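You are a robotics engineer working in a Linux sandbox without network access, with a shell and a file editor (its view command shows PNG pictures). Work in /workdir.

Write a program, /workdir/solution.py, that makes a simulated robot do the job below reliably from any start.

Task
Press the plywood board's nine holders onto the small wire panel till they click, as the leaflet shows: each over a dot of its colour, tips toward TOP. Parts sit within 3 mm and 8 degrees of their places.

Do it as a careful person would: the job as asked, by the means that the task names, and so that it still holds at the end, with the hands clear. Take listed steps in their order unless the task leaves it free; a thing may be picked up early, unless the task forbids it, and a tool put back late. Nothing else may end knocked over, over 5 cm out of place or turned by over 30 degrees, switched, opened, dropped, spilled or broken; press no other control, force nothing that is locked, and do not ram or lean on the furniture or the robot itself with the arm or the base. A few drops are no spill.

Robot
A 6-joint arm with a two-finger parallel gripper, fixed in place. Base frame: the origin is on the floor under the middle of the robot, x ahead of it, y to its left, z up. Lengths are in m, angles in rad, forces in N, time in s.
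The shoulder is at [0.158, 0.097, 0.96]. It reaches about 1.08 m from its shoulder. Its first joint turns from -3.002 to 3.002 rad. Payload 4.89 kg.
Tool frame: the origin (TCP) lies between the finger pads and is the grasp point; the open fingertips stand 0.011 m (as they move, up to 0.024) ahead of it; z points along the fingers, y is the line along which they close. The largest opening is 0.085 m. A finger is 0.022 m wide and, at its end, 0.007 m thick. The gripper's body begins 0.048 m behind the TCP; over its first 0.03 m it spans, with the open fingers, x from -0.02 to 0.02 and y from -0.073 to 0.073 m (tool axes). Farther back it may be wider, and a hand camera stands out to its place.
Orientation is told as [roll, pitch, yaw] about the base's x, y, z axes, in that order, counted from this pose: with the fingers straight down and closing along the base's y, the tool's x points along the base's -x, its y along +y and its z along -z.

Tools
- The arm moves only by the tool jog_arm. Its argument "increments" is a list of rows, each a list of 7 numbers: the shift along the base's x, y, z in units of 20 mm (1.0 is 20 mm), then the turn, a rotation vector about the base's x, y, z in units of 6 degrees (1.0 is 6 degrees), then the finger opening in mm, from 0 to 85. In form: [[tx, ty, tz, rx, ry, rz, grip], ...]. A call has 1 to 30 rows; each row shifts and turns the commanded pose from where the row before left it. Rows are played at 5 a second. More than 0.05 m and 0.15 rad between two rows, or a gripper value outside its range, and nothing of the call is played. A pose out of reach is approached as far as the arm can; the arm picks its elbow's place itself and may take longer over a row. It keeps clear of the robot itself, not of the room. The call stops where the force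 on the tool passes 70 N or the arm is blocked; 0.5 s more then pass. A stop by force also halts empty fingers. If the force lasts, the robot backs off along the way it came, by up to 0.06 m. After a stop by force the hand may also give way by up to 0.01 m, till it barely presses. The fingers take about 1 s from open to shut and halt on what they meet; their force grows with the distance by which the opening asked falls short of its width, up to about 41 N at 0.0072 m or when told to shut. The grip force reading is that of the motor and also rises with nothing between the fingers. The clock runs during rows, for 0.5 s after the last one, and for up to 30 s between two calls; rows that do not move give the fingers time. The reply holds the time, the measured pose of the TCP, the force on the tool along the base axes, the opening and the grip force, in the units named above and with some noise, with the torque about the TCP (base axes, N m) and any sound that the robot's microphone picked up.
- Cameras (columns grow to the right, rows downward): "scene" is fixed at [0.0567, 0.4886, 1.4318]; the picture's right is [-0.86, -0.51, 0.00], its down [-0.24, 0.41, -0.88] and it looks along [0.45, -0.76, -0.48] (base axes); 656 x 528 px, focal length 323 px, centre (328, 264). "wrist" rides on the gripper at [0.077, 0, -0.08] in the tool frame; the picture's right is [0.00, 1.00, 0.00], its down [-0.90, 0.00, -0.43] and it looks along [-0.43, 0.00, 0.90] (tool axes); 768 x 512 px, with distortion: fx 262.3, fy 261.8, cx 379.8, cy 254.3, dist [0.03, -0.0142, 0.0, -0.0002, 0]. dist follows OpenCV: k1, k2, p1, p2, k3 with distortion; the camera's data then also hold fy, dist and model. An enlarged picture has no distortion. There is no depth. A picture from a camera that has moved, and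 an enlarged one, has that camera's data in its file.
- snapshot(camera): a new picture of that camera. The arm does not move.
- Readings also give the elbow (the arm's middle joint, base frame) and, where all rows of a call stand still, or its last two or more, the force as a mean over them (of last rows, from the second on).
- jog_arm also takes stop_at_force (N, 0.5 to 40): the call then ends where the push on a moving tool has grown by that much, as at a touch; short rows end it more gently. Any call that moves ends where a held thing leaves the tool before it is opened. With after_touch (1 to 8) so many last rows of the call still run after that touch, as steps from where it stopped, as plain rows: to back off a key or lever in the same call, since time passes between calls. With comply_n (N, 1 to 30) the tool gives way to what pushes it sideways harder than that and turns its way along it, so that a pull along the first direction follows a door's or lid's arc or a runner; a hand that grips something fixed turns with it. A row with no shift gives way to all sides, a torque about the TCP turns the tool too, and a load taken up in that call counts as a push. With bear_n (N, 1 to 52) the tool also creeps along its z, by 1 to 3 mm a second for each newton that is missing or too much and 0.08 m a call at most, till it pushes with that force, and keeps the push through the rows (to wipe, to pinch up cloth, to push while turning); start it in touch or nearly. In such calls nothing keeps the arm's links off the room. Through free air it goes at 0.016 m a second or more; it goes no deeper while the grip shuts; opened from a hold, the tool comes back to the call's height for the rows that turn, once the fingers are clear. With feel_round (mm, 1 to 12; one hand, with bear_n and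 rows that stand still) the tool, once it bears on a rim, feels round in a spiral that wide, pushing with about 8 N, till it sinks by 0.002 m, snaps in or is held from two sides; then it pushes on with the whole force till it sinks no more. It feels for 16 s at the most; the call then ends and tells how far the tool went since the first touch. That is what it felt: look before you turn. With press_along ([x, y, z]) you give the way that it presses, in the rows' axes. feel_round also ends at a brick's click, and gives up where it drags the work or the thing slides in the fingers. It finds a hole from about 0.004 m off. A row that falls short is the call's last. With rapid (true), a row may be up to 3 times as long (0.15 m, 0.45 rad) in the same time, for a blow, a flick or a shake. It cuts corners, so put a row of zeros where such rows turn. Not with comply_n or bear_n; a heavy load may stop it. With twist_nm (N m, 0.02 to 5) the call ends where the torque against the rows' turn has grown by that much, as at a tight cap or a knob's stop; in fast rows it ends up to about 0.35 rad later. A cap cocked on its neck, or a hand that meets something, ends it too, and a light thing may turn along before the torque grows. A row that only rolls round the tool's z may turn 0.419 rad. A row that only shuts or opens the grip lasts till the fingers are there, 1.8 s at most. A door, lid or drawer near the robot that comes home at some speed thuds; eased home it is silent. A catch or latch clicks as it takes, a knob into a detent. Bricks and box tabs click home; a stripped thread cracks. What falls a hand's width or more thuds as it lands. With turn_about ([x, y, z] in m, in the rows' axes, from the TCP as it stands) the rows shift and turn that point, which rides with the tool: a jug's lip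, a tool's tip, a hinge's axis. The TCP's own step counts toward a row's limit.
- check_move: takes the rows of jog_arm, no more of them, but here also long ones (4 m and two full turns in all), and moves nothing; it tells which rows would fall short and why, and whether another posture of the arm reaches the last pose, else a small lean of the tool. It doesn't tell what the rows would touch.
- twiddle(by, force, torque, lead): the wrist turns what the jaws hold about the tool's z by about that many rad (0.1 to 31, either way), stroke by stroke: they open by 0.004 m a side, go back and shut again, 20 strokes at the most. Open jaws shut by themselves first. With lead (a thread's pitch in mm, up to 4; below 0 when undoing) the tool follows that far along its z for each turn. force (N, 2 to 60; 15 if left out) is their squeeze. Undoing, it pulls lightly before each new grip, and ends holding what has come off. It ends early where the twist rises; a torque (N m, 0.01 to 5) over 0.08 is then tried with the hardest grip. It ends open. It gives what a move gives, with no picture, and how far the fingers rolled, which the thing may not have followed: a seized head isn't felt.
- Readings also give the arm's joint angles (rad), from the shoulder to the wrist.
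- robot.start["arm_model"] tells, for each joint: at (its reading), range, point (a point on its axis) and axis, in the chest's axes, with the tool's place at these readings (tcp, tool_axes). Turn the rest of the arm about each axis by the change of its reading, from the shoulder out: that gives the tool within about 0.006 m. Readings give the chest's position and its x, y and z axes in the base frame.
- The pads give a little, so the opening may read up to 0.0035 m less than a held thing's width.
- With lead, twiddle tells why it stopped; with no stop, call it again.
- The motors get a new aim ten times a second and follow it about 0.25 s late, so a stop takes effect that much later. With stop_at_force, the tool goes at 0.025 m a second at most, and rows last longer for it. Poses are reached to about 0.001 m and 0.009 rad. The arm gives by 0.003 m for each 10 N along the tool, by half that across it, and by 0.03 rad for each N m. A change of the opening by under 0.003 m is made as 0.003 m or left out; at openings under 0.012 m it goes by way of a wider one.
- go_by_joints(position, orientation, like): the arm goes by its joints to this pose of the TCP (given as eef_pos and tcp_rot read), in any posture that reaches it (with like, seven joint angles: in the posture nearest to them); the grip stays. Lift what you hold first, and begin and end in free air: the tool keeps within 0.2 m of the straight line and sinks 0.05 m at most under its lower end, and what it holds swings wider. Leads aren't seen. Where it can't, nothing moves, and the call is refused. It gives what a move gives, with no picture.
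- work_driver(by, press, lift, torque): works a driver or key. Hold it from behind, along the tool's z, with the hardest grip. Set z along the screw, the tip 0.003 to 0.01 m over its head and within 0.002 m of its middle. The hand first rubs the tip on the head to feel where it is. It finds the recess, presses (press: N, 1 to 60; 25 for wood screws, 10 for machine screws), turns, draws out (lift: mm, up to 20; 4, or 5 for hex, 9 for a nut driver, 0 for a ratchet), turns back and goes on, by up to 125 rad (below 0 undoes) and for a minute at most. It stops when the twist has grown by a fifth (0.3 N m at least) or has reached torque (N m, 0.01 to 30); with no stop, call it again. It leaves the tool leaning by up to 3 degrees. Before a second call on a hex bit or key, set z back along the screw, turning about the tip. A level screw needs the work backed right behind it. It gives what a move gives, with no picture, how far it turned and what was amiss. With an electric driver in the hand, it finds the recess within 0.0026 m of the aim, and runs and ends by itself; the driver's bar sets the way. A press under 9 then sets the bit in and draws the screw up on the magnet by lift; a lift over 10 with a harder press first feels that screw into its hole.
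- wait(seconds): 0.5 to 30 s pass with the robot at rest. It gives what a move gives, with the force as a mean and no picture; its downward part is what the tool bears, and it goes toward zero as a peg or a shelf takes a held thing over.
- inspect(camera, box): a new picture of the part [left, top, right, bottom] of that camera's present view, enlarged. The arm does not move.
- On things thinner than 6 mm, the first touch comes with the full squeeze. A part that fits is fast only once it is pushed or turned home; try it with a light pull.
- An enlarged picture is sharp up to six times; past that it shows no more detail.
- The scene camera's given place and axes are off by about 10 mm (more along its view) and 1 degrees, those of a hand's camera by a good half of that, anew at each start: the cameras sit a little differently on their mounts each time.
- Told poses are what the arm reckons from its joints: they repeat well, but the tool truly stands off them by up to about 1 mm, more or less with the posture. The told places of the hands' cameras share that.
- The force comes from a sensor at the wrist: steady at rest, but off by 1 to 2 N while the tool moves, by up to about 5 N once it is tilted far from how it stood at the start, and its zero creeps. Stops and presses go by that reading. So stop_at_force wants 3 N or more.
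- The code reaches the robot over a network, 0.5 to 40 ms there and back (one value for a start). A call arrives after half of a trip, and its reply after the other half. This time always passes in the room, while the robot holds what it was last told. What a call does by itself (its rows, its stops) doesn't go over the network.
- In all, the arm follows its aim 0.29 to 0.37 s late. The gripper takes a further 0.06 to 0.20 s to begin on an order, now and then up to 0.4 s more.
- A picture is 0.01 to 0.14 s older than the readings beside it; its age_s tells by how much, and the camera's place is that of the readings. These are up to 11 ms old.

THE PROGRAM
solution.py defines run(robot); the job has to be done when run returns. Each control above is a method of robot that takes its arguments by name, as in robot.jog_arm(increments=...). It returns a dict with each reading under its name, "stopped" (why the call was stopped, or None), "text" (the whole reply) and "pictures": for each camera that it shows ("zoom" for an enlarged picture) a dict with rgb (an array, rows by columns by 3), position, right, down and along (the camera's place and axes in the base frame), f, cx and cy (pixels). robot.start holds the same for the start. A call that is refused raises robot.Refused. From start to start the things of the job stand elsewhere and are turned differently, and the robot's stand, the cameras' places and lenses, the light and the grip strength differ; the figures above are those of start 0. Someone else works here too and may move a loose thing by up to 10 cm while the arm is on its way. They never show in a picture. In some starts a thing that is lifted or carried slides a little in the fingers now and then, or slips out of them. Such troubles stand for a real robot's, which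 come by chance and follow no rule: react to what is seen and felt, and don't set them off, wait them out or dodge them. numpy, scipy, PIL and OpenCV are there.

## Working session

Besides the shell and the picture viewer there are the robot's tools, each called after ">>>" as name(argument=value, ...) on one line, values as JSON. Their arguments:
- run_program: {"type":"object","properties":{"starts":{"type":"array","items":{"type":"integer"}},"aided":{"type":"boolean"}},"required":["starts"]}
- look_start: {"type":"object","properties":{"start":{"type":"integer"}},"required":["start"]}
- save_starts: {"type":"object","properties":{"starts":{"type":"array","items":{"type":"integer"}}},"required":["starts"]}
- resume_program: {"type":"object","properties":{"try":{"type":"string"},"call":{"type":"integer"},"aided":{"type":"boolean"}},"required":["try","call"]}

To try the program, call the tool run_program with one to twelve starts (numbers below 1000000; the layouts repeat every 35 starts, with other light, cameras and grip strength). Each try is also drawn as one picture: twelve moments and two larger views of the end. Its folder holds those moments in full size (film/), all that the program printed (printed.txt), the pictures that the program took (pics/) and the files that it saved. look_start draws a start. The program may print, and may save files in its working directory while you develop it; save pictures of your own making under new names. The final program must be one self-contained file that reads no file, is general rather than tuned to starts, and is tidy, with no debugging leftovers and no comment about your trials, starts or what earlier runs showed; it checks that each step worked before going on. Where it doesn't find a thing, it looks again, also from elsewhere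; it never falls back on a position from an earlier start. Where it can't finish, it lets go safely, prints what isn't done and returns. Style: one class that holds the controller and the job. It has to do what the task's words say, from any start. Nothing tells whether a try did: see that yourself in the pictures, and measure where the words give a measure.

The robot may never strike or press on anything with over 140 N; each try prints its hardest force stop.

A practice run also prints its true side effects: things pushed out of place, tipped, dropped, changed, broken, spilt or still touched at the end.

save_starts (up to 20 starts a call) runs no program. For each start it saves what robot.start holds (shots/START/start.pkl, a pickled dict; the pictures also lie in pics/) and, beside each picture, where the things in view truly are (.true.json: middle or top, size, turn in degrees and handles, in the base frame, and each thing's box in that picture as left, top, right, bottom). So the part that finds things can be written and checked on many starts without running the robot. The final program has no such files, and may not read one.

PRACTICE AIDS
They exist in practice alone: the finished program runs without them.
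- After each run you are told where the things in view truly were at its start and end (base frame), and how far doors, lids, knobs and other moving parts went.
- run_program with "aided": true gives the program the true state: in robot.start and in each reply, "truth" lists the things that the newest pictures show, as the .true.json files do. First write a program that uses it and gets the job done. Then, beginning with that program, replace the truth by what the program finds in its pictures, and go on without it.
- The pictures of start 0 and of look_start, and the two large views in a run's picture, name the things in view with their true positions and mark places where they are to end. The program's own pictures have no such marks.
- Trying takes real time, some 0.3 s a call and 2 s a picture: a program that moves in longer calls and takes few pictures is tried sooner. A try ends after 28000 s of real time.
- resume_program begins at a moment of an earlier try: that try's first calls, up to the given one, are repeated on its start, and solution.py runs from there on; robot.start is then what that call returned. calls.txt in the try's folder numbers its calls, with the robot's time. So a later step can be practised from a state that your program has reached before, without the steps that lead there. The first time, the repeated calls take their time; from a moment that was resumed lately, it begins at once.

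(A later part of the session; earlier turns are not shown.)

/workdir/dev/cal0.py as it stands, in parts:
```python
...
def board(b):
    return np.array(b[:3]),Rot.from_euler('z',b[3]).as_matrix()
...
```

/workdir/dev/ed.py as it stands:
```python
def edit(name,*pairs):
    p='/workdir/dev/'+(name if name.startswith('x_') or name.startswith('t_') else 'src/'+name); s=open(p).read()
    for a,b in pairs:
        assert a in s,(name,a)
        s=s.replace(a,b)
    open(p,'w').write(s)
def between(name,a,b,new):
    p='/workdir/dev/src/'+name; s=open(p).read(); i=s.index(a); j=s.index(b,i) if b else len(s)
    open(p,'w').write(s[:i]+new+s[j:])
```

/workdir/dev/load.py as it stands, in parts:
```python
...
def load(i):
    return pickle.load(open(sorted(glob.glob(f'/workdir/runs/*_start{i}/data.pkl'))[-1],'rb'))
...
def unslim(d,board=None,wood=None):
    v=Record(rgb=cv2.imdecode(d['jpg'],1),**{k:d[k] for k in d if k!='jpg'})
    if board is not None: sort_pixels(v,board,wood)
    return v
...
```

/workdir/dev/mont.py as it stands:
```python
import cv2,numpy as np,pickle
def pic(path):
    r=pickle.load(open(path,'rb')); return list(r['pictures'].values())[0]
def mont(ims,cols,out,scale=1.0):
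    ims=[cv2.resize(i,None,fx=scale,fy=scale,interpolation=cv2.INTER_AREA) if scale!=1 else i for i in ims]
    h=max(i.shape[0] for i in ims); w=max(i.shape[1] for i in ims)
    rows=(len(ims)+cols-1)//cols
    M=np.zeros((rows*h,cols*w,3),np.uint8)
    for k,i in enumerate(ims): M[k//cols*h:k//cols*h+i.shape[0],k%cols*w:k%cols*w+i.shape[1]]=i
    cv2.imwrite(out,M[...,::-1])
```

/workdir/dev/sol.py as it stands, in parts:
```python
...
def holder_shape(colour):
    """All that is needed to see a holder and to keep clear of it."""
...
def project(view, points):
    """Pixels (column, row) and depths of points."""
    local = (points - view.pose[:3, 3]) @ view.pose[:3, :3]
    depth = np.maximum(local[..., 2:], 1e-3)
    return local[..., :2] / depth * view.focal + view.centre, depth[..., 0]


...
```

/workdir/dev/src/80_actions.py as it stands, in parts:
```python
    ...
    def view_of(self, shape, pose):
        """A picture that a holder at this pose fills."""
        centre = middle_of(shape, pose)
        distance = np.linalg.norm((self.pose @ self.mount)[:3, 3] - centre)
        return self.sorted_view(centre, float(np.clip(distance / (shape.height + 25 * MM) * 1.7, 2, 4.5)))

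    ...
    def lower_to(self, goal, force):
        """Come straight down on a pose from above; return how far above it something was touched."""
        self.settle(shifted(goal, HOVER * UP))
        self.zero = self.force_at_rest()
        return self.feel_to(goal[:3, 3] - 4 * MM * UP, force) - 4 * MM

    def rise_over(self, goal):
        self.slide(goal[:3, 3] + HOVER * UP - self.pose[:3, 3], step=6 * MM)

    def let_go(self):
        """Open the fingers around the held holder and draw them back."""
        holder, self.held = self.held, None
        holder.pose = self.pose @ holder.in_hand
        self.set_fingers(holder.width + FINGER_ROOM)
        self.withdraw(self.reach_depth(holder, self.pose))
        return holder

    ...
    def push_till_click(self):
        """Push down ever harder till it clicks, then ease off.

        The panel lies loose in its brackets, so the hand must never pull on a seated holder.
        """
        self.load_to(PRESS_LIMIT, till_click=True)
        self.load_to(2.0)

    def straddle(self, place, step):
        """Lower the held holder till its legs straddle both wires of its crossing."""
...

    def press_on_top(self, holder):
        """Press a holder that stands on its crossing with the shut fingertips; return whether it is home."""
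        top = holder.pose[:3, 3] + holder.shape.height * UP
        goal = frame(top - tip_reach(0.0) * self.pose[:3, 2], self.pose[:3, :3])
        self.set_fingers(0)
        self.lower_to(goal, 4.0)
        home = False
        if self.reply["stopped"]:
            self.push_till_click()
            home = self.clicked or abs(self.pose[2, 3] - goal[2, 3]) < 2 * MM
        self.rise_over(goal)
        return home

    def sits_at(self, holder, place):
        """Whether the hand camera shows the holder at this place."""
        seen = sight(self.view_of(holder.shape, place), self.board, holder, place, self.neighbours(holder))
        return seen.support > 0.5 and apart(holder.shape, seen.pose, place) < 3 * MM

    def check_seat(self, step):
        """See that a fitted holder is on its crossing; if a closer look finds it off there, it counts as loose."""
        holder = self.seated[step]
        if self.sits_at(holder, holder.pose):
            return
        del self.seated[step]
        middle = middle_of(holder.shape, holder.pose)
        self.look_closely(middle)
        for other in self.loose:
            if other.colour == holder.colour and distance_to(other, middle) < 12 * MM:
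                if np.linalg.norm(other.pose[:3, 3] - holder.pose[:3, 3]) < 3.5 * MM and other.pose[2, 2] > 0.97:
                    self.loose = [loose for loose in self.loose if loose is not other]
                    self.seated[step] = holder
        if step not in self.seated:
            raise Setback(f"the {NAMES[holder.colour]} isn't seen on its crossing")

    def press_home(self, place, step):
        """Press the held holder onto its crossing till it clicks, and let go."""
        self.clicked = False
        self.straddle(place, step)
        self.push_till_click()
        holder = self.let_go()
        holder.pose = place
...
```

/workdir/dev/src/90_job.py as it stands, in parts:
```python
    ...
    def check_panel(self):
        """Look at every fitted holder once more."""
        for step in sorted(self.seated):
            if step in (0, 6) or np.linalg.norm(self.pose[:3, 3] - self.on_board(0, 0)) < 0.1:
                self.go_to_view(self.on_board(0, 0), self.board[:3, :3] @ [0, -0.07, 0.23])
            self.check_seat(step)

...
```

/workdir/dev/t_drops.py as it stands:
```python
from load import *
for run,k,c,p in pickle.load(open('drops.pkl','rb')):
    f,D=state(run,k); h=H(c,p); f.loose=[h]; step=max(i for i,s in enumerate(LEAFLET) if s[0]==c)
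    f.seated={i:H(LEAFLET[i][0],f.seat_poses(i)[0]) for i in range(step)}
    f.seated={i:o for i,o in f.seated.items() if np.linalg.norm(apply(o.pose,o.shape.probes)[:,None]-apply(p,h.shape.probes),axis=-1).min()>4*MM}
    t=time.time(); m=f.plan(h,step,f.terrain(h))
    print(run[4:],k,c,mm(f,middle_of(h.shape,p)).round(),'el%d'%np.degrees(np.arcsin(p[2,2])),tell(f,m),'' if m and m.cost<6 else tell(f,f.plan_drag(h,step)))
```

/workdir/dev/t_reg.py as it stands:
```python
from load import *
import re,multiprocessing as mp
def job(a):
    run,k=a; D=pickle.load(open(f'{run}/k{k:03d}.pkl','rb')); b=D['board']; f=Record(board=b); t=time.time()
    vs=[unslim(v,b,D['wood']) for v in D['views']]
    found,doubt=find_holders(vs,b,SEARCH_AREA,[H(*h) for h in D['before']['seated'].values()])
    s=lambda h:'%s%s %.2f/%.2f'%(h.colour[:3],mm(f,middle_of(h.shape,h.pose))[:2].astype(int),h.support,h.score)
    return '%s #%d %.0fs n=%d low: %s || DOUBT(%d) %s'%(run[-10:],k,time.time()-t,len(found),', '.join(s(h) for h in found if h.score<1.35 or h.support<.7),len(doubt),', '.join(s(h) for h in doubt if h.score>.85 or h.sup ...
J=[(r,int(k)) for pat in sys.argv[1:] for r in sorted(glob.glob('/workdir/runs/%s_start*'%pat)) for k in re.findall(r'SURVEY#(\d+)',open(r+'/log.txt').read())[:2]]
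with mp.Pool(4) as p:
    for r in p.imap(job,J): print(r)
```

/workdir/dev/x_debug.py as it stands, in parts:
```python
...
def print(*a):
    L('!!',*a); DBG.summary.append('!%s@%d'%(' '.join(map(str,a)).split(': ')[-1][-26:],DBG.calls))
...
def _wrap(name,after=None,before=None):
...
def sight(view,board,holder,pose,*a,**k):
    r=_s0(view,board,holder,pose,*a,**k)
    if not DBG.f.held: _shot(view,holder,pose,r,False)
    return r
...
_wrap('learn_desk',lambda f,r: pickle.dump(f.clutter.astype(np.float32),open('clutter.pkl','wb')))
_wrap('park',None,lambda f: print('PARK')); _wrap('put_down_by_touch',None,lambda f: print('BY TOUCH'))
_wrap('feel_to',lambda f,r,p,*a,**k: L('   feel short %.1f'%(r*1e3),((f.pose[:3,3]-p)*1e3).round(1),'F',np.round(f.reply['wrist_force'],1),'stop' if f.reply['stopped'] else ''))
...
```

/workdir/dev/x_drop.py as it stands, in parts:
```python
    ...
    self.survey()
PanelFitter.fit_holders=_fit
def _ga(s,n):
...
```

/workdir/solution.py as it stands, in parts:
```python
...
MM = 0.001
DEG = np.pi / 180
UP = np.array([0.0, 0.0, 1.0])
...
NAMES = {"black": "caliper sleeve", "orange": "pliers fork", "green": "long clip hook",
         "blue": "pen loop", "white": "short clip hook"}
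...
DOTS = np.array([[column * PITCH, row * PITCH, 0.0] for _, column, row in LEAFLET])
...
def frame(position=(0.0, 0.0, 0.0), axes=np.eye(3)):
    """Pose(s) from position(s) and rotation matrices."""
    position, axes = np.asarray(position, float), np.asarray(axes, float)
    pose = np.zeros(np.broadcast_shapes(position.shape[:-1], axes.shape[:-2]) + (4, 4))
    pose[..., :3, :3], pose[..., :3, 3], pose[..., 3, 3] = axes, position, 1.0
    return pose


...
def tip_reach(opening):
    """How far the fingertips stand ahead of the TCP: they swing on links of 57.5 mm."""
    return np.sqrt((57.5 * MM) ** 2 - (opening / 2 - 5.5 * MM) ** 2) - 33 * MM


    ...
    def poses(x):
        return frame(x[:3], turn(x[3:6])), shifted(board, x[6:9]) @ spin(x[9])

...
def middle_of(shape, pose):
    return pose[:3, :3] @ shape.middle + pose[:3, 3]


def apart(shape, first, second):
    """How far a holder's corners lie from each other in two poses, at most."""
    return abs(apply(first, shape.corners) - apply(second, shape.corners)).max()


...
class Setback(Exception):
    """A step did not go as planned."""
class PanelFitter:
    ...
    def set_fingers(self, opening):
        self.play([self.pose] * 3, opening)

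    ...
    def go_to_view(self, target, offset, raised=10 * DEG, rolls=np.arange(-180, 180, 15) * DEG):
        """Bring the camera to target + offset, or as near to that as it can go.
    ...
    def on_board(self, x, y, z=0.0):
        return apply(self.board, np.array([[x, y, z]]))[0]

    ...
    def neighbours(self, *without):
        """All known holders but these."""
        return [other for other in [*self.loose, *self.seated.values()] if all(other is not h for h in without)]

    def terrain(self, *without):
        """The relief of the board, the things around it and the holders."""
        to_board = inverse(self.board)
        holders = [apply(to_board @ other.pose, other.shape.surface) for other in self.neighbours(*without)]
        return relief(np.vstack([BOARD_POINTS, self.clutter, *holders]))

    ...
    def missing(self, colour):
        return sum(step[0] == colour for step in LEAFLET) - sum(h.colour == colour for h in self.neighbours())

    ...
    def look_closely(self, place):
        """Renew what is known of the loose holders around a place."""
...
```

```bash
cd /workdir/dev; export OMP_NUM_THREADS=1 PYTHONPATH=.:$PYTHONPATH; python3 - <<'E'
from ed import *
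between('80_actions.py',"    def press_on_top(self, holder):",None,'''    def press_on_top(self, holder):
        """Press a holder that stands on its crossing with the shut fingertips; return whether it is down."""
        top = holder.pose[:3, 3] + holder.shape.height * UP
        goal = frame(top - tip_reach(0.0) * self.pose[:3, 2], self.pose[:3, :3])
        self.set_fingers(0)
        down = abs(self.lower_to(goal, 4.0)) < 3 * MM
        if down:
            self.push_till_click()
        self.rise_over(goal)
        return down

    def sits_at(self, holder, place):
        """Whether the hand camera shows the holder at this place."""
        seen = sight(self.view_of(holder.shape, place), self.board, holder, place, self.neighbours(holder))
        return seen.support > 0.5 and apart(holder.shape, seen.pose, place) < 3 * MM

    def check_seat(self, step):
        """See that a fitted holder is on its crossing; if a closer look finds it off there, it counts as loose."""
        holder = self.seated[step]
        if self.sits_at(holder, holder.pose):
            return
        del self.seated[step]
        self.look_closely(middle_of(holder.shape, holder.pose))
        self.loose = [other for other in self.loose if np.linalg.norm((other.pose - holder.pose)[:3, 3]) > 4 * MM]
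        if not self.missing(holder.colour):
            raise Setback(f"the {NAMES[holder.colour]} is off its crossing")
        self.seated[step] = holder
        self.relief = self.terrain()

    def press_home(self, place, step):
        """Press the held holder onto its crossing till it clicks, and let go."""
        self.clicked = False
        self.straddle(place, step)
        self.push_till_click()
        holder = self.let_go()
        holder.pose = place
        if not (self.clicked or (self.sits_at(holder, place) and self.press_on_top(holder))):
            self.unsure.append(middle_of(holder.shape, place))
            raise Setback(f"the {NAMES[holder.colour]} didn't click")
        self.seated[step] = holder
        self.relief = self.terrain()
        self.check_seat(step)
''')
edit('90_job.py',("""        for step in sorted(self.seated):
            if step in (0, 6) or np.linalg.norm(self.pose[:3, 3] - self.on_board(0, 0)) < 0.1:
                self.go_to_view(self.on_board(0, 0), self.board[:3, :3] @ [0, -0.07, 0.23])
""","""        for step in sorted(self.seated):
            self.go_to_view(self.on_board(*DOTS[step]), self.board[:3, :3] @ [0, -0.05, 0.2], raised=14 * DEG)
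"""))
edit('x_drop.py',("PanelFitter.fit_holders=_fit","PanelFitter.do_job=_fit"))
edit('x_debug.py',("_wrap('park'","_wrap('sits_at',lambda f,r,*a: None if r else print('DOUBT'))\n_wrap('park'"))
E
cd ..; python3 dev/build.py dev/x_debug.py; python3 -c "import ast;ast.parse(open('solution.py').read())"
```

```text
(no output)
```

>>> run_program(starts=[1,3,6,7,8,9], aided=true)

```text
start 1: the program ran to its end; ended at 1388 s after 704 calls; force stops 0; side effects: none; picture: runs/013_start1/film.png
truly, at the start (base frame, m): caliper sleeve middle [0.859, 0.224, 0.878], turned 127.0 degrees; pliers fork middle [0.878, -0.2, 0.877], turned -22.0 degrees; long clip hook middle [0.85, 0.165, 0.877], turned -170.0 degrees; long clip hook middle [0.686, -0.294, 0.868], turned -72.0 degrees; pen loop middle [0.686, -0.214, 0.869], turned 165.0 degrees; pen loop middle [0.821, 0.292, 0.869], turned -100.0 degrees; short clip hook middle [0.914, 0.283, 0.873], turned 51.0 degrees; short clip hook middle [0.786, -0.199, 0.878], turned 85.0 degrees; short clip hook middle [0.787, -0.295, 0.878], turned 116.0 degrees
truly, at the end (base frame, m): caliper sleeve middle [0.838, 0.09, 0.884], turned -90.0 degrees; pliers fork middle [0.838, 0.017, 0.894], turned -90.0 degrees; long clip hook middle [0.837, -0.056, 0.9], turned -90.0 degrees; long clip hook middle [0.837, -0.129, 0.9], turned -90.0 degrees; pen loop middle [0.801, 0.053, 0.889], turned -90.0 degrees; pen loop middle [0.801, -0.093, 0.889], turned 90.0 degrees; short clip hook middle [0.764, -0.129, 0.888], turned -91.0 degrees; short clip hook middle [0.765, -0.02, 0.888], turned -90.0 degrees; short clip hook middle [0.765, 0.09, 0.888], turned -90.0 degrees; small wire panel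 middle [0.801, -0.02, 0.879], turned -90.0 degrees; tool panel project board middle [0.805, -0.02, 0.876], turned -90.0 degrees; bench scale tare button middle [0.979, -0.255, 0.879], slid to -0.0 (shut 0.0, open 0.002); printed hook middle [0.981, -0.016, 0.864], turned -140.0 degrees; thick printed peg middle [0.955, 0.055, 0.875], turned -90.0 degrees; filament scrap middle [0.983, -0.328, 0.861], turned -60.0 degrees; printed peg middle [0.97, 0.105, 0.875], turned -90.0 degrees
truly, parts that move: bench scale tare button slides from 0 (shut) to 2 (open) mm: -0 at the start, -0 to -0 on the way, -0 at the end; print bed slides from -32 (shut) to 32 (open) mm: -0 at the start, -0 to -0 on the way, -0 at the end; printer file button slides from 0 (shut) to 2 (open) mm: -0 at the start, -0 to -0 on the way, -0 at the end; printer heat button slides from 0 (shut) to 2 (open) mm: -0 at the start, -0 to -0 on the way, -0 at the end
seated 9 real 1707 calls 704 blal blau blaS orau oraS greu greS grel greu greS blul !slipped out of the fingers@328 bluu bluS blul bluu bluS whiu whiS whil whiu whiS whiu whiS !slipped out of the fingers@626 whiu whiS ! holders are pressed home.@704

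start 3: the program ran to its end; ended at 1438 s after 690 calls; force stops 0; side effects: none; picture: runs/013_start3/film.png
truly, at the start (base frame, m): caliper sleeve middle [0.794, 0.278, 0.878], turned 114.0 degrees; pliers fork middle [0.857, -0.17, 0.891], turned -90.0 degrees; long clip hook middle [0.871, 0.215, 0.877], turned -103.0 degrees; long clip hook middle [0.782, -0.17, 0.877], turned 174.0 degrees; pen loop middle [0.801, -0.248, 0.878], turned -101.0 degrees; pen loop middle [0.689, 0.219, 0.874], turned 57.0 degrees; short clip hook middle [0.837, 0.3, 0.878], turned 85.0 degrees; short clip hook middle [0.695, 0.14, 0.869], turned -81.0 degrees; short clip hook middle [0.854, -0.251, 0.878], turned -30.0 degrees
truly, at the end (base frame, m): caliper sleeve middle [0.837, 0.14, 0.884], turned 90.0 degrees; pliers fork middle [0.837, 0.067, 0.894], turned -90.0 degrees; long clip hook middle [0.837, -0.079, 0.9], turned -90.0 degrees; long clip hook middle [0.837, -0.006, 0.9], turned -90.0 degrees; pen loop middle [0.801, -0.043, 0.889], turned -90.0 degrees; pen loop middle [0.801, 0.103, 0.889], turned -90.0 degrees; short clip hook middle [0.764, 0.14, 0.888], turned -89.0 degrees; short clip hook middle [0.764, -0.079, 0.888], turned -90.0 degrees; short clip hook middle [0.764, 0.03, 0.888], turned -90.0 degrees; small wire panel middle [0.801, 0.03, 0.879], turned -90.0 degrees; tool panel project board middle [0.805, 0.03, 0.876], turned -90.0 degrees; bench scale tare button middle [0.979, -0.205, 0.879], slid to -0.0 (shut 0.0, open 0.002); printed hook middle [0.981, 0.034, 0.864], turned -140.0 degrees; thick printed peg middle [0.955, 0.105, 0.875], turned -90.0 degrees; filament scrap middle [0.983, -0.278, 0.861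], turned -60.0 degrees; printed peg middle [0.97, 0.155, 0.875], turned -90.0 degrees
truly, parts that move: bench scale tare button slides from 0 (shut) to 2 (open) mm: -0 at the start, -0 to -0 on the way, -0 at the end; print bed slides from -32 (shut) to 32 (open) mm: -0 at the start, -0 to -0 on the way, -0 at the end
seated 9 real 1816 calls 690 blal blau blaS oraS greu greS greD grel grel greD greu greS bluu bluS bluu bluS whil whiu whiS whil whiu whiS whil whiu whiS ! holders are pressed home.@690

start 6: the program ran to its end; ended at 1562 s after 784 calls; force stops 0; side effects: none; picture: runs/013_start6/film.png
truly, at the start (base frame, m): caliper sleeve middle [0.792, 0.22, 0.878], turned 160.0 degrees; pliers fork middle [0.829, -0.29, 0.877], turned 98.0 degrees; long clip hook middle [0.786, 0.292, 0.875], turned 81.0 degrees; long clip hook middle [0.92, -0.124, 0.868], turned 82.0 degrees; pen loop middle [0.741, -0.234, 0.878], turned -49.0 degrees; pen loop middle [0.875, 0.208, 0.878], turned -12.0 degrees; short clip hook middle [0.8, 0.26, 0.878], turned 50.0 degrees; short clip hook middle [0.787, -0.282, 0.878], turned 164.0 degrees; small wire panel middle [0.801, -0.02, 0.879], turned -90.0 degrees; tool panel project board middle [0.805, -0.02, 0.876], turned -90.0 degrees
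truly, at the end (base frame, m): caliper sleeve middle [0.837, 0.089, 0.884], turned -90.0 degrees; pliers fork middle [0.837, 0.016, 0.894], turned -90.0 degrees; long clip hook middle [0.837, -0.057, 0.9], turned -90.0 degrees; long clip hook middle [0.837, -0.13, 0.9], turned -90.0 degrees; pen loop middle [0.801, 0.052, 0.889], turned -90.0 degrees; pen loop middle [0.801, -0.094, 0.889], turned -90.0 degrees; short clip hook middle [0.764, -0.13, 0.888], turned -90.0 degrees; short clip hook middle [0.764, 0.089, 0.888], turned -90.0 degrees; short clip hook middle [0.764, -0.021, 0.888], turned -90.0 degrees; small wire panel middle [0.801, -0.021, 0.879], turned -90.0 degrees; tool panel project board middle [0.805, -0.02, 0.876], turned -90.0 degrees; bench scale tare button middle [0.979, -0.255, 0.879], slid to -0.0 (shut 0.0, open 0.002); printed hook middle [0.981, -0.016, 0.864], turned -140.0 degrees; thick printed peg middle [0.955, 0.055, 0.875], turned -90.0 degrees; filament scrap middle [0.983, -0.328, 0.861], turned -60.0 degrees; printed peg middle [0.97, 0.105, 0.875], turned -90.0 degrees
truly, parts that move: bench scale tare button slides from 0 (shut) to 2 (open) mm: -0 at the start, -0 to -0 on the way, -0 at the end; print bed slides from -32 (shut) to 32 (open) mm: -0 at the start, -0 to -0 on the way, -0 at the end; printer carriage slides from -55 (shut) to 30 (open) mm: -0 at the start, -0 to -0 on the way, -0 at the end
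seated 9 real 1972 calls 784 blau blaS ~ !slipped out of the fingers@86 blal blau !slipped out of the fingers@124 blaS oral orau oraS greu greS grel grel ! way to the long clip hook@330 grel greu greS bluu bluS blul bluu bluS whiu whiS whiu whiS whil !slipped out of the fingers@685 whil whiu whiS ! holders are pressed home.@784

start 7: the program ran to its end; ended at 1212 s after 607 calls; force stops 0; side effects: none; picture: runs/013_start7/film.png
truly, at the start (base frame, m): caliper sleeve middle [0.854, 0.319, 0.878], turned 173.0 degrees; pliers fork middle [0.913, -0.167, 0.876], turned -91.0 degrees; long clip hook middle [0.699, 0.39, 0.868], turned 78.0 degrees; long clip hook middle [0.721, -0.199, 0.878], turned 170.0 degrees; pen loop middle [0.693, -0.149, 0.875], turned 79.0 degrees; pen loop middle [0.734, 0.294, 0.878], turned -99.0 degrees; short clip hook middle [0.781, 0.309, 0.878], turned 0.0 degrees; short clip hook middle [0.92, -0.011, 0.874], turned -119.0 degrees; short clip hook middle [0.806, -0.103, 0.878], turned -162.0 degrees; small wire panel middle [0.801, 0.08, 0.879], turned -90.0 degrees; tool panel project board middle [0.805, 0.08, 0.876], turned -90.0 degrees
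truly, at the end (base frame, m): caliper sleeve middle [0.837, 0.189, 0.884], turned 90.0 degrees; pliers fork middle [0.837, 0.116, 0.894], turned -90.0 degrees; long clip hook middle [0.837, -0.03, 0.9], turned -90.0 degrees; long clip hook middle [0.837, 0.043, 0.9], turned -90.0 degrees; pen loop middle [0.801, 0.153, 0.889], turned -90.0 degrees; pen loop middle [0.801, 0.007, 0.889], turned -90.0 degrees; short clip hook middle [0.764, -0.03, 0.888], turned -90.0 degrees; short clip hook middle [0.764, 0.08, 0.888], turned -90.0 degrees; short clip hook middle [0.764, 0.189, 0.888], turned -90.0 degrees; small wire panel middle [0.801, 0.08, 0.879], turned -90.0 degrees; tool panel project board middle [0.805, 0.08, 0.876], turned -90.0 degrees; bench scale tare button middle [0.979, -0.155, 0.879], slid to -0.0 (shut 0.0, open 0.002); printed hook middle [0.981, 0.084, 0.864], turned -140.0 degrees; thick printed peg middle [0.955, 0.155, 0.875], turned -90.0 degrees; filament scrap middle [0.983, -0.228, 0.861], turned -60.0 degrees; printed peg middle [0.97, 0.205, 0.875], turned -90.0 degrees
truly, parts that move: bench scale tare button slides from 0 (shut) to 2 (open) mm: -0 at the start, -0 to -0 on the way, -0 at the end; print bed slides from -32 (shut) to 32 (open) mm: -0 at the start, -0 to -0 on the way, -0 at the end
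seated 9 real 1528 calls 607 blal blau blaS orau oraS greu greS greu greS bluu bluS bluu bluS whiu whiS whiu whiS whil whiu whiS ! holders are pressed home.@607

start 8: the program ran to its end; ended at 1488 s after 770 calls; force stops 0; side effects: none; picture: runs/013_start8/film.png
truly, at the start (base frame, m): caliper sleeve middle [0.809, 0.4, 0.869], turned -174.0 degrees; pliers fork middle [0.727, -0.102, 0.877], turned -178.0 degrees; long clip hook middle [0.794, 0.271, 0.877], turned 162.0 degrees; long clip hook middle [0.761, -0.199, 0.878], turned -76.0 degrees; pen loop middle [0.847, -0.119, 0.878], turned 171.0 degrees; pen loop middle [0.843, 0.296, 0.878], turned 71.0 degrees; short clip hook middle [0.692, 0.042, 0.869], turned -90.0 degrees; short clip hook middle [0.81, -0.104, 0.878], turned 32.0 degrees; short clip hook middle [0.694, 0.001, 0.869], turned -93.0 degrees; small wire panel middle [0.801, 0.08, 0.879], turned -90.0 degrees; tool panel project board middle [0.805, 0.08, 0.876], turned -90.0 degrees
truly, at the end (base frame, m): caliper sleeve middle [0.837, 0.19, 0.884], turned 90.0 degrees; pliers fork middle [0.837, 0.117, 0.894], turned -90.0 degrees; long clip hook middle [0.837, -0.029, 0.9], turned -90.0 degrees; long clip hook middle [0.837, 0.044, 0.9], turned -90.0 degrees; pen loop middle [0.801, 0.007, 0.889], turned 90.0 degrees; pen loop middle [0.801, 0.153, 0.889], turned 90.0 degrees; short clip hook middle [0.764, 0.08, 0.888], turned -90.0 degrees; short clip hook middle [0.764, 0.19, 0.888], turned -90.0 degrees; short clip hook middle [0.764, -0.029, 0.888], turned -90.0 degrees; small wire panel middle [0.801, 0.08, 0.879], turned -90.0 degrees; tool panel project board middle [0.805, 0.08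, 0.876], turned -90.0 degrees; bench scale tare button middle [0.979, -0.155, 0.879], slid to -0.0 (shut 0.0, open 0.002); printed hook middle [0.981, 0.084, 0.864], turned -140.0 degrees; thick printed peg middle [0.955, 0.155, 0.875], turned -90.0 degrees; filament scrap middle [0.983, -0.228, 0.861], turned -60.0 degrees; printed peg middle [0.97, 0.205, 0.875], turned -90.0 degrees
truly, parts that move: bench scale tare button slides from 0 (shut) to 2 (open) mm: -0 at the start, -0 to -0 on the way, -0 at the end; printer file button slides from 0 (shut) to 2 (open) mm: -0 at the start, -0 to -0 on the way, -0 at the end
seated 9 real 1828 calls 770 blal blau blaS oral orau oraS greu greS !slipped out of the fingers@237 greS greu greS blul bluu bluS blul bluu bluS !slipped out of the fingers@458 bluS whiu whiS !slipped out of the fingers@526 whiu whiS whiD whil whiu whiS whil whiu whiS ! holders are pressed home.@770

start 9: the program ran to its end; ended at 1387 s after 712 calls; force stops 0; side effects: none; picture: runs/013_start9/film.png
truly, at the start (base frame, m): caliper sleeve middle [0.9, 0.253, 0.878], turned 9.0 degrees; pliers fork middle [0.931, -0.155, 0.879], turned 41.0 degrees; long clip hook middle [0.806, 0.231, 0.877], turned -64.0 degrees; long clip hook middle [0.847, -0.246, 0.878], turned -54.0 degrees; pen loop middle [0.743, -0.177, 0.869], turned 9.0 degrees; pen loop middle [0.854, 0.358, 0.87], turned 8.0 degrees; short clip hook middle [0.853, 0.209, 0.878], turned 60.0 degrees; short clip hook middle [0.775, -0.23, 0.878], turned 83.0 degrees; short clip hook middle [0.836, -0.199, 0.878], turned -179.0 degrees
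truly, at the end (base frame, m): caliper sleeve middle [0.887, 0.139, 0.884], turned 90.0 degrees; pliers fork middle [0.887, 0.066, 0.894], turned -90.0 degrees; long clip hook middle [0.887, -0.007, 0.9], turned -90.0 degrees; long clip hook middle [0.887, -0.08, 0.9], turned -90.0 degrees; pen loop middle [0.851, -0.043, 0.889], turned -90.0 degrees; pen loop middle [0.851, 0.103, 0.889], turned -90.0 degrees; short clip hook middle [0.814, -0.08, 0.888], turned -90.0 degrees; short clip hook middle [0.814, 0.03, 0.888], turned -90.0 degrees; short clip hook middle [0.814, 0.139, 0.888], turned -90.0 degrees; small wire panel middle [0.851, 0.03, 0.879], turned -90.0 degrees; tool panel project board middle [0.855, 0.03, 0.876], turned -90.0 degrees; printed hook middle [1.031, 0.034, 0.864], turned -140.0 degrees; bench scale tare button middle [1.029, -0.205, 0.879], slid to -0.0 (shut 0.0, open 0.002); thick printed peg middle [1.005, 0.105, 0.875], turned -90.0 degrees; filament scrap middle [1.033, -0.278, 0.861], turned -60.0 degrees; printed peg middle [1.02, 0.155, 0.875], turned -90.0 degrees
truly, parts that move: bench scale tare button slides from 0 (shut) to 2 (open) mm: -0 at the start, -0 to -0 on the way, -0 at the end; printer print button slides from 0 (shut) to 2 (open) mm: -0 at the start, -0 to -0 on the way, -0 at the end
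seated 9 real 1735 calls 712 blau blaS oral ! is no longer where it was@107 oral orau oraS grel greu greS grel greu greS bluu bluS blul bluu bluS whiu whiS whil whiu whiS whil whiu whiS ! holders are pressed home.@712
```

```bash
cd /workdir/dev; export OMP_NUM_THREADS=1 PYTHONPATH=.:$PYTHONPATH; cat > /tmp/c.py <<'E'
from load import *
ims=[]
for run,cols in (('013_start1',('black','blue')),('013_start3',('black',)),('013_start8',('black','blue')),('013_start6',('black',))):
    fs=sorted(glob.glob(f'/workdir/runs/{run}/d*.pkl'))[-9:]
    for p in fs:
        d=pickle.load(open(p,'rb'))
        if d['colour'] in cols:
            v=unslim(d['view']); c=project(v,middle_of(holder_shape(d['colour']),d['pose']))[0]
            im=cv2.getRectSubPix(v.rgb,(200,200),tuple(map(float,c))); im=np.uint8(255*(im/255.)**(0.5 if d['colour']=='black' else .9))
            ims.append(cv2.resize(im,None,fx=1.8,fy=1.8,interpolation=cv2.INTER_CUBIC)); print(run,d['colour'])
mont(ims,4,'/workdir/v/m.png')
E
python3 /tmp/c.py; ls ../runs/013_start1 | grep -v "^[dk][0-9]"; ls ../v | head -50
```

```text
013_start1 black
013_start1 blue
013_start1 blue
013_start3 black
013_start8 black
013_start8 blue
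013_start8 blue
013_start6 black
calls.txt
clutter.pkl
film
film.png
log.txt
pics
printed.txt
solution.py
a.png
a0.png
b.png
c.png
cal.png
fork.png
leaf.png
leaf0.png
long.png
m.png
pen.png
short.png
```

View /workdir/v/m.png

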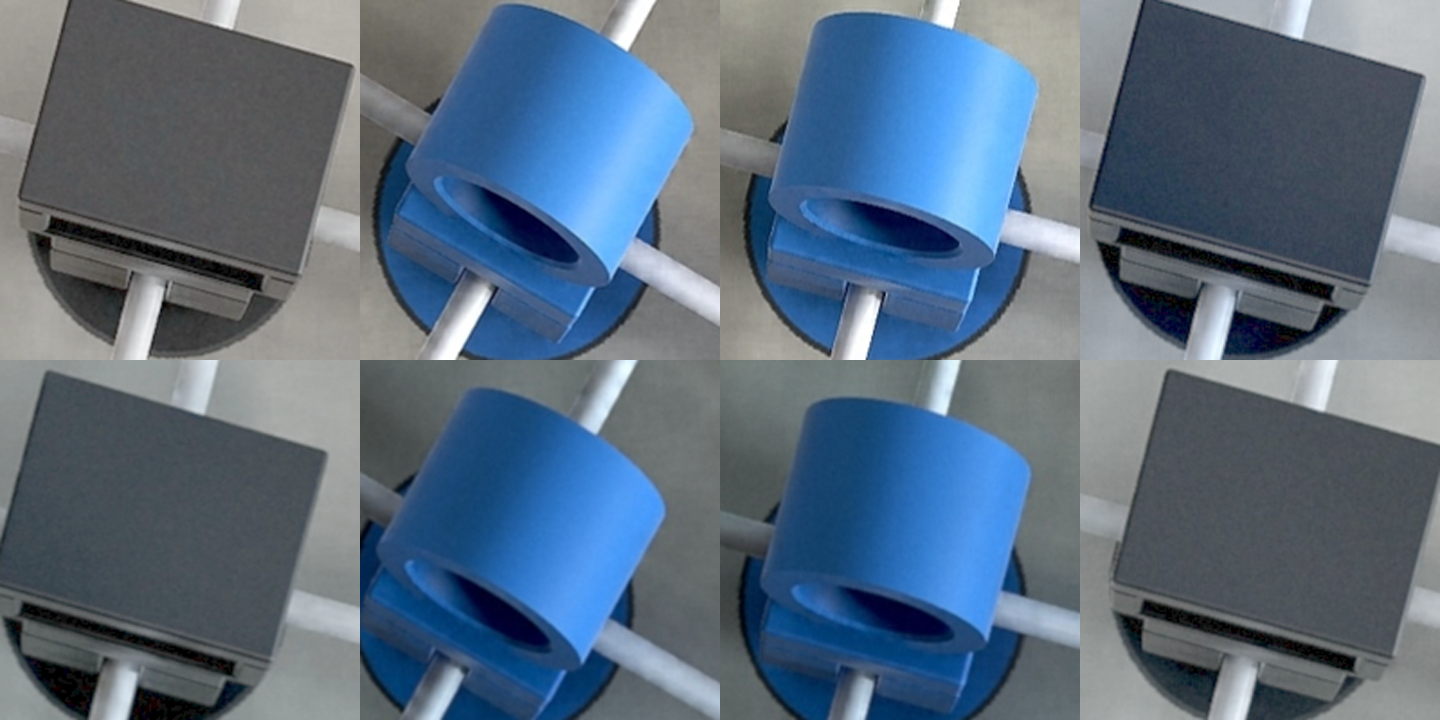

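View /workdir/runs/013_start8/film.png

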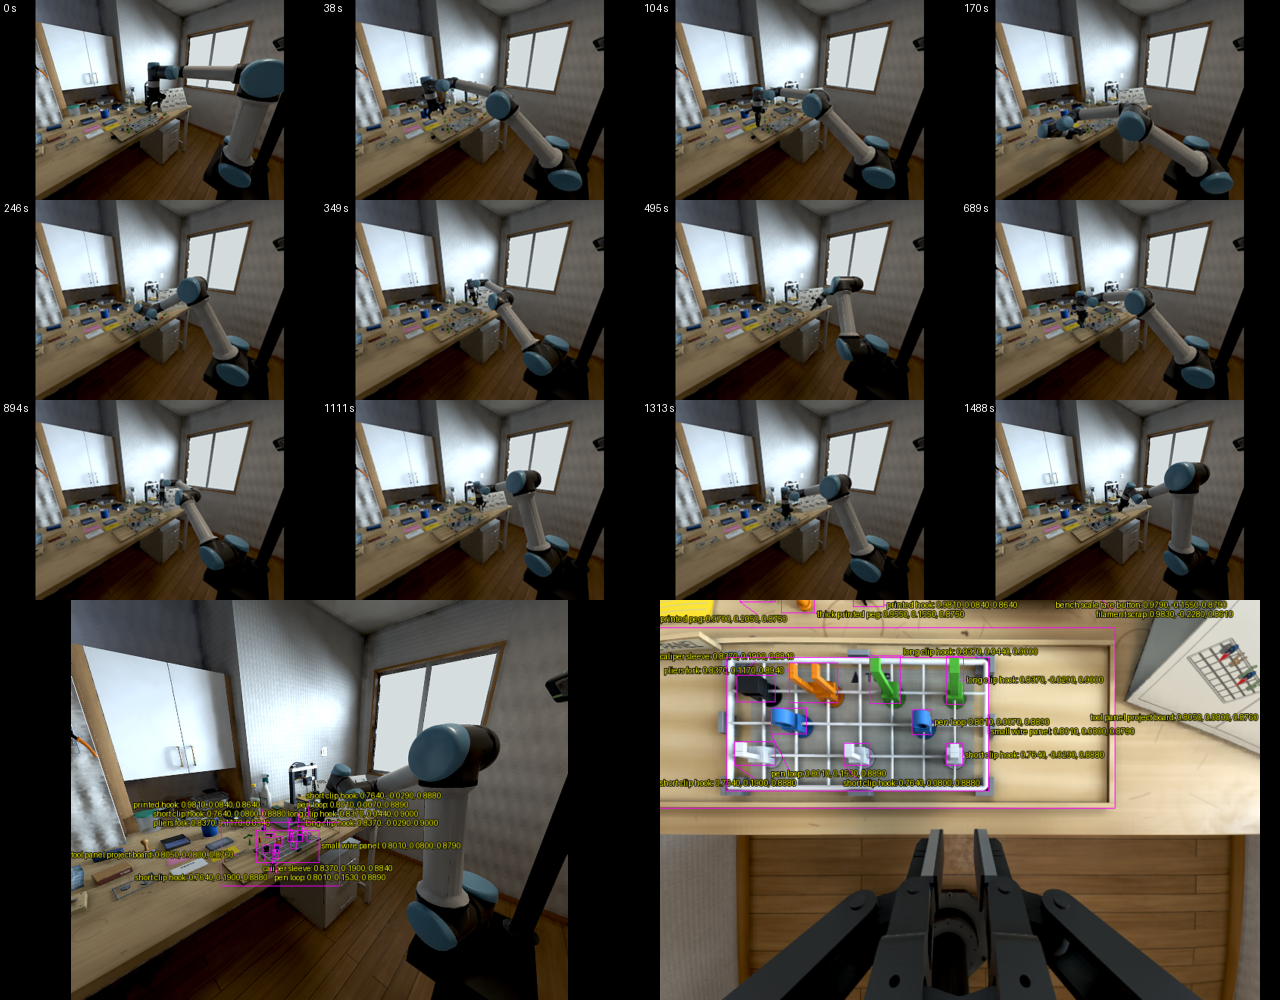

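View /workdir/v/leaf.png

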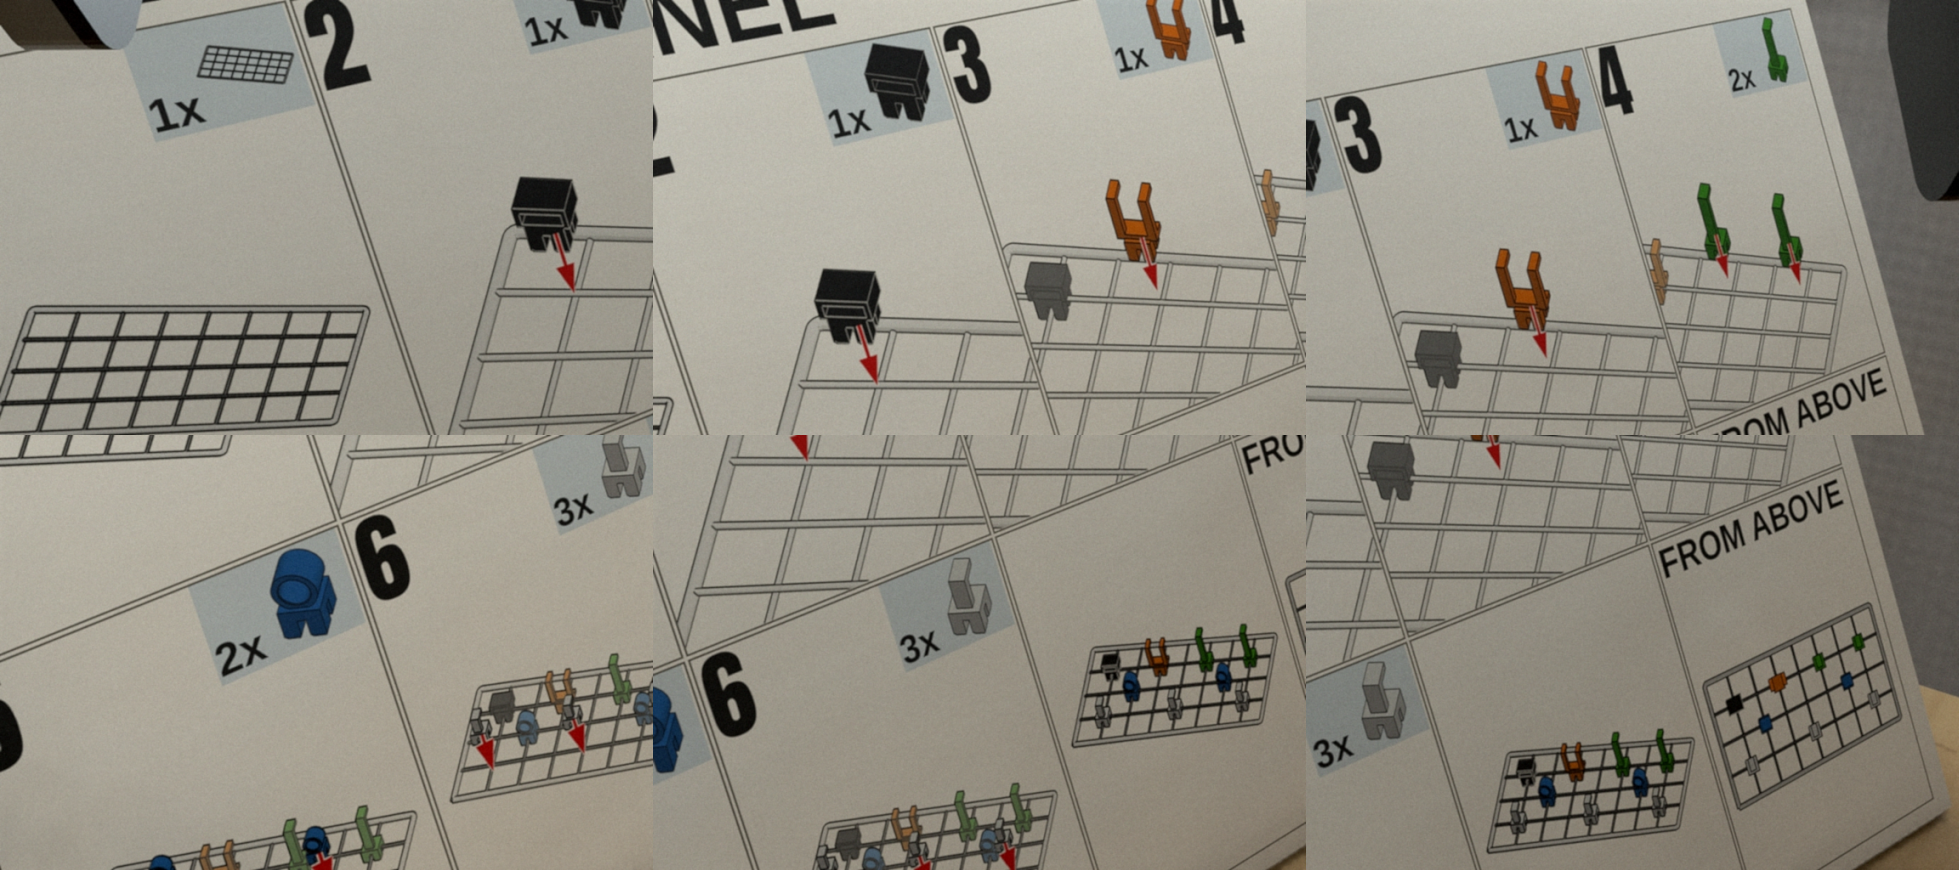

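```bash
cd /workdir; awk '/^STEP 4/,/^STEP 5/' runs/013_start3/log.txt | grep -v -E "load|wires" | cut -c1-170 | head -60; echo; awk '/^STEP 4/,/^STEP 5/' runs/013_start6/log.txt | grep -v -E "load|wires" | cut -c1-170 | head -50
```

```text
STEP 4 call 216
    plan NONE green[-186   71    6] el-6 az-12 s1.50
  look#7 call 222 [-186.   71.    6.] 3 views: green[-185   71    6] el-5 az-13 s1.73
    plan NONE green[-185   71    6] el-5 az-13 s1.73
 t427 call 222 DRAG green[-185   71    6] el-5 az-13 s1.73 way [-12. -43.   0.] c7.05 lean 0
   feel short 3.8 [-0.6 -0.4  3.7] F [0.  0.1 0.7] stop
STEP 4 call 228
  look#8 call 234 [-191.   49.    6.] 3 views: white[-270   37    8] el0 az174 s1.72 | green[-184   50    6] el-6 az2 s1.72
 t462 call 234 lay green[-184   50    6] el-6 az2 s1.72 c3.25 m0.97 axy w18 o27 lean 1>1 at[-208   61]
   sight#16 free x1 sup 0.93 d [-0.4  0.2 -0.1] [-0.3 -0.   0.1] gap 26.8 
   feel short 1.6 [-0.3 -0.6 -1.5] F [0.3 0.4 0.5] 
   sight#17 held x1 sup 0.90 d [-0.7 -0.3 -0.3] [-0.1 -1.3 -0.1] gap 18.0 
   feel short 3.2 [-0.5 -0.2  3.1] F [-0.1  0.6  0.9] stop
STEP 4 call 250
  look#9 call 256 [-200.   34.    7.] 3 views: white[-270   37    8] el0 az174 s1.72 | green[-200   33    6] el-5 az-73 s1.74
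 t521 call 256 lay green[-200   33    6] el-5 az-73 s1.74 c6.25 m0.97 axy w18 o27 lean 1>1 at[-208   61]
   sight#18 free x1 sup 0.92 d [-0.4  0.  -0.1] [ 0.5 -1.1  0.2] gap 27.2 
   feel short 0.7 [ 0.3 -0.3  0.5] F [0.  1.  0.1] 
   sight#19 held x1 sup 0.93 d [ 0.3 -0.4  0.2] [ 0.3 -1.7  0.3] gap 18.0 
   feel short 3.2 [-0.2 -0.1  3.2] F [ 0.5 -0.4  0.7] stop
STEP 4 call 272
  look#10 call 278 [-200.   34.    7.] 3 views: white[-270   37    8] el0 az174 s1.72 | green[-200   33    6] el-5 az-73 s1.73
 t587 call 278 DRAG green[-200   33    6] el-5 az-73 s1.73 way [ 12. -43.   0.] c7.05 lean 0
   feel short 3.6 [0.4 0.2 3.6] F [-0.1  0.1  0.8] stop
STEP 4 call 284
  look#11 call 290 [-194.   12.    6.] 3 views: white[-270   37    8] el0 az174 s1.72 | green[-188  -11    7] el-5 az-74 s1.76
 t626 call 290 stand green[-188  -11    7] el-5 az-74 s1.76 c2.94 m0.39 axy w5 o14 lean 35>59 at[-200  -26]
   sight#20 free x1 sup 0.91 d [-0.1  0.9 -0. ] [ 0.1 -0.3 -0.2] gap 14.0 
   feel short 0.7 [ 0.  -0.6 -0.4] F [-0.1 -0.7  0. ] 
   sight#21 held x1 sup 0.90 d [-0.1 -0.2 -0. ] [-0.2 -0.6 -1.2] gap 4.9 
   feel short 3.4 [-0.2  0.9  3.3] F [ 2.  -0.3  3.1] stop
STEP 4 call 306
  look#12 call 312 [-201.  -26.   28.] 3 views: green[-201  -26   27] el89 az127 s1.77
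 t675 call 312 SEAT green[-201  -26   27] el89 az127 s1.77 c-0.67 m0.92 axx w9 o18 lean 0>0 tip27.0
   sight#22 free x1 sup 0.93 d [-0.2 -0.2 -0. ] [ 0.   0.2 -0.3] gap 18.0 
   feel short 1.1 [-0.1 -1.1  0.1] F [-0.1  0.1  0.2] 
   sight#23 held x1 sup 0.92 d [-0.2  0.  -0.2] [-0.2  0.2  0. ] gap 8.8 
   feel short 5.5 [ 0.  -0.1  5.5] F [0.5 0.5 0.7] stop
   sight#24 free x1 sup 0.89 d [-1.   0.6 -0.5] [0.  0.3 0.4] gap 17.6 
STEP 5 call 337

STEP 4 call 295
  look#11 call 301 [105. 118.  -2.] 3 views: green[104 120  -2] el-5 az172 s1.63
 t597 call 301 lay green[104 120  -2] el-5 az172 s1.63 c4.33 m0.44 axz w57 o66 lean 5>6 at[207 101]
   sight#22 free x1 sup 0.91 d [0.1 0.7 0.1] [ 0.3 -0.8 -0. ] gap 66.8 
   feel short 0.9 [-0.7  0.4 -0. ] F [ 0.1 -0.2  1.6] 
   sight#23 held x1 sup 0.90 d [0.3 0.3 0.2] [-0.1  0.8 -0.2] gap 56.8 
   feel short 6.1 [-0.3  0.1  6.1] F [ 0.3 -1.   2. ] stop
STEP 4 call 317
  look#12 call 323 [200.  74.  10.] 3 views: white[196   6   8] el0 az-25 s1.51 | green[200  73   8] el-8 az-105 s1.69
 t656 call 323 lay green[200  73   8] el-8 az-105 s1.69 c6.23 m0.99 axy w5 o14 lean 4>1 at[207 101]
   sight#24 free x1 sup 0.88 d [-0.8  0.  -0.3] [ 0.2 -0.3  0.1] gap 14.0 
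   feel short 14.5 [-0.2 -0.5 14.5] F [ 0.1 -0.2  0.8] stop
!! Setback: the fingers met something on their way to the long clip hook
STEP 4 call 330
  look#13 call 336 [200.  74.   9.] 3 views: white[196   6   8] el0 az-25 s1.51 | green[201  74   9] el-8 az-106 s1.74
 t715 call 336 lay green[201  74   9] el-8 az-106 s1.74 c6.26 m0.97 axy w18 o27 lean 4>1 at[228  81]
   sight#25 free x1 sup 0.87 d [-0.   0.5  0. ] [ 0.4 -0.4 -0.1] gap 27.2 
   feel short 0.7 [ 0.5  0.4 -0.3] F [-0.3 -0.4  1.2] 
   sight#26 held x1 sup 0.91 d [-0.1 -0.1 -0. ] [ 0.9 -1.   0.1] gap 18.0 
   feel short 4.2 [-0.3  0.9  4.1] F [-0.4  0.2  1.4] stop
STEP 4 call 352
  look#14 call 358 [219.  54.   8.] 3 views: white[196   6   8] el0 az-25 s1.51 | green[218  53   7] el-5 az-106 s1.69
 t768 call 358 stand green[218  53   7] el-5 az-106 s1.69 c2.94 m0.39 axy w5 o14 lean 35>59 at[200  74]
   sight#27 free x1 sup 0.89 d [-0.6 -0.1 -0.2] [-0.6 -0.6  0.4] gap 14.0 
   feel short 1.0 [ 0.2  0.6 -0.7] F [ 0.1 -0.4  1.5] 
   sight#28 held x1 sup 0.83 d [-0.1  0.1 -0.1] [ 0.  -0.5 -0.1] gap 4.8 
   feel short 3.9 [0.2 0.1 3.8] F [-0.2  1.3  0. ] stop
STEP 4 call 374
  look#15 call 380 [200.  74.  28.] 3 views: white[196   6   8] el0 az-25 s1.51 | green[200  74  28] el89 az27 s1.73
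 t816 call 380 SEAT green[200  74  28] el89 az27 s1.73 c-0.67 m0.92 axx w9 o18 lean 0>0 tip27.0
   sight#29 free x1 sup 0.88 d [-0.6 -0.3 -0.2] [ 0.1  0.2 -0.7] gap 18.0 
   feel short 1.0 [-0.2 -0.5 -0.8] F [-0.3 -0.3  1.2] 
   sight#30 held x1 sup 0.91 d [-0.4  0.  -0.3] [-0.  -0.1  0. ] gap 8.8 
   feel short 6.1 [ 0.1 -0.4  6.1] F [-0.4 -0.1  1.8] stop
   sight#31 free x1 sup 0.87 d [-1.   0.4 -0.4] [-0.1  0.3  0.5] gap 17.6 
STEP 5 call 410
```

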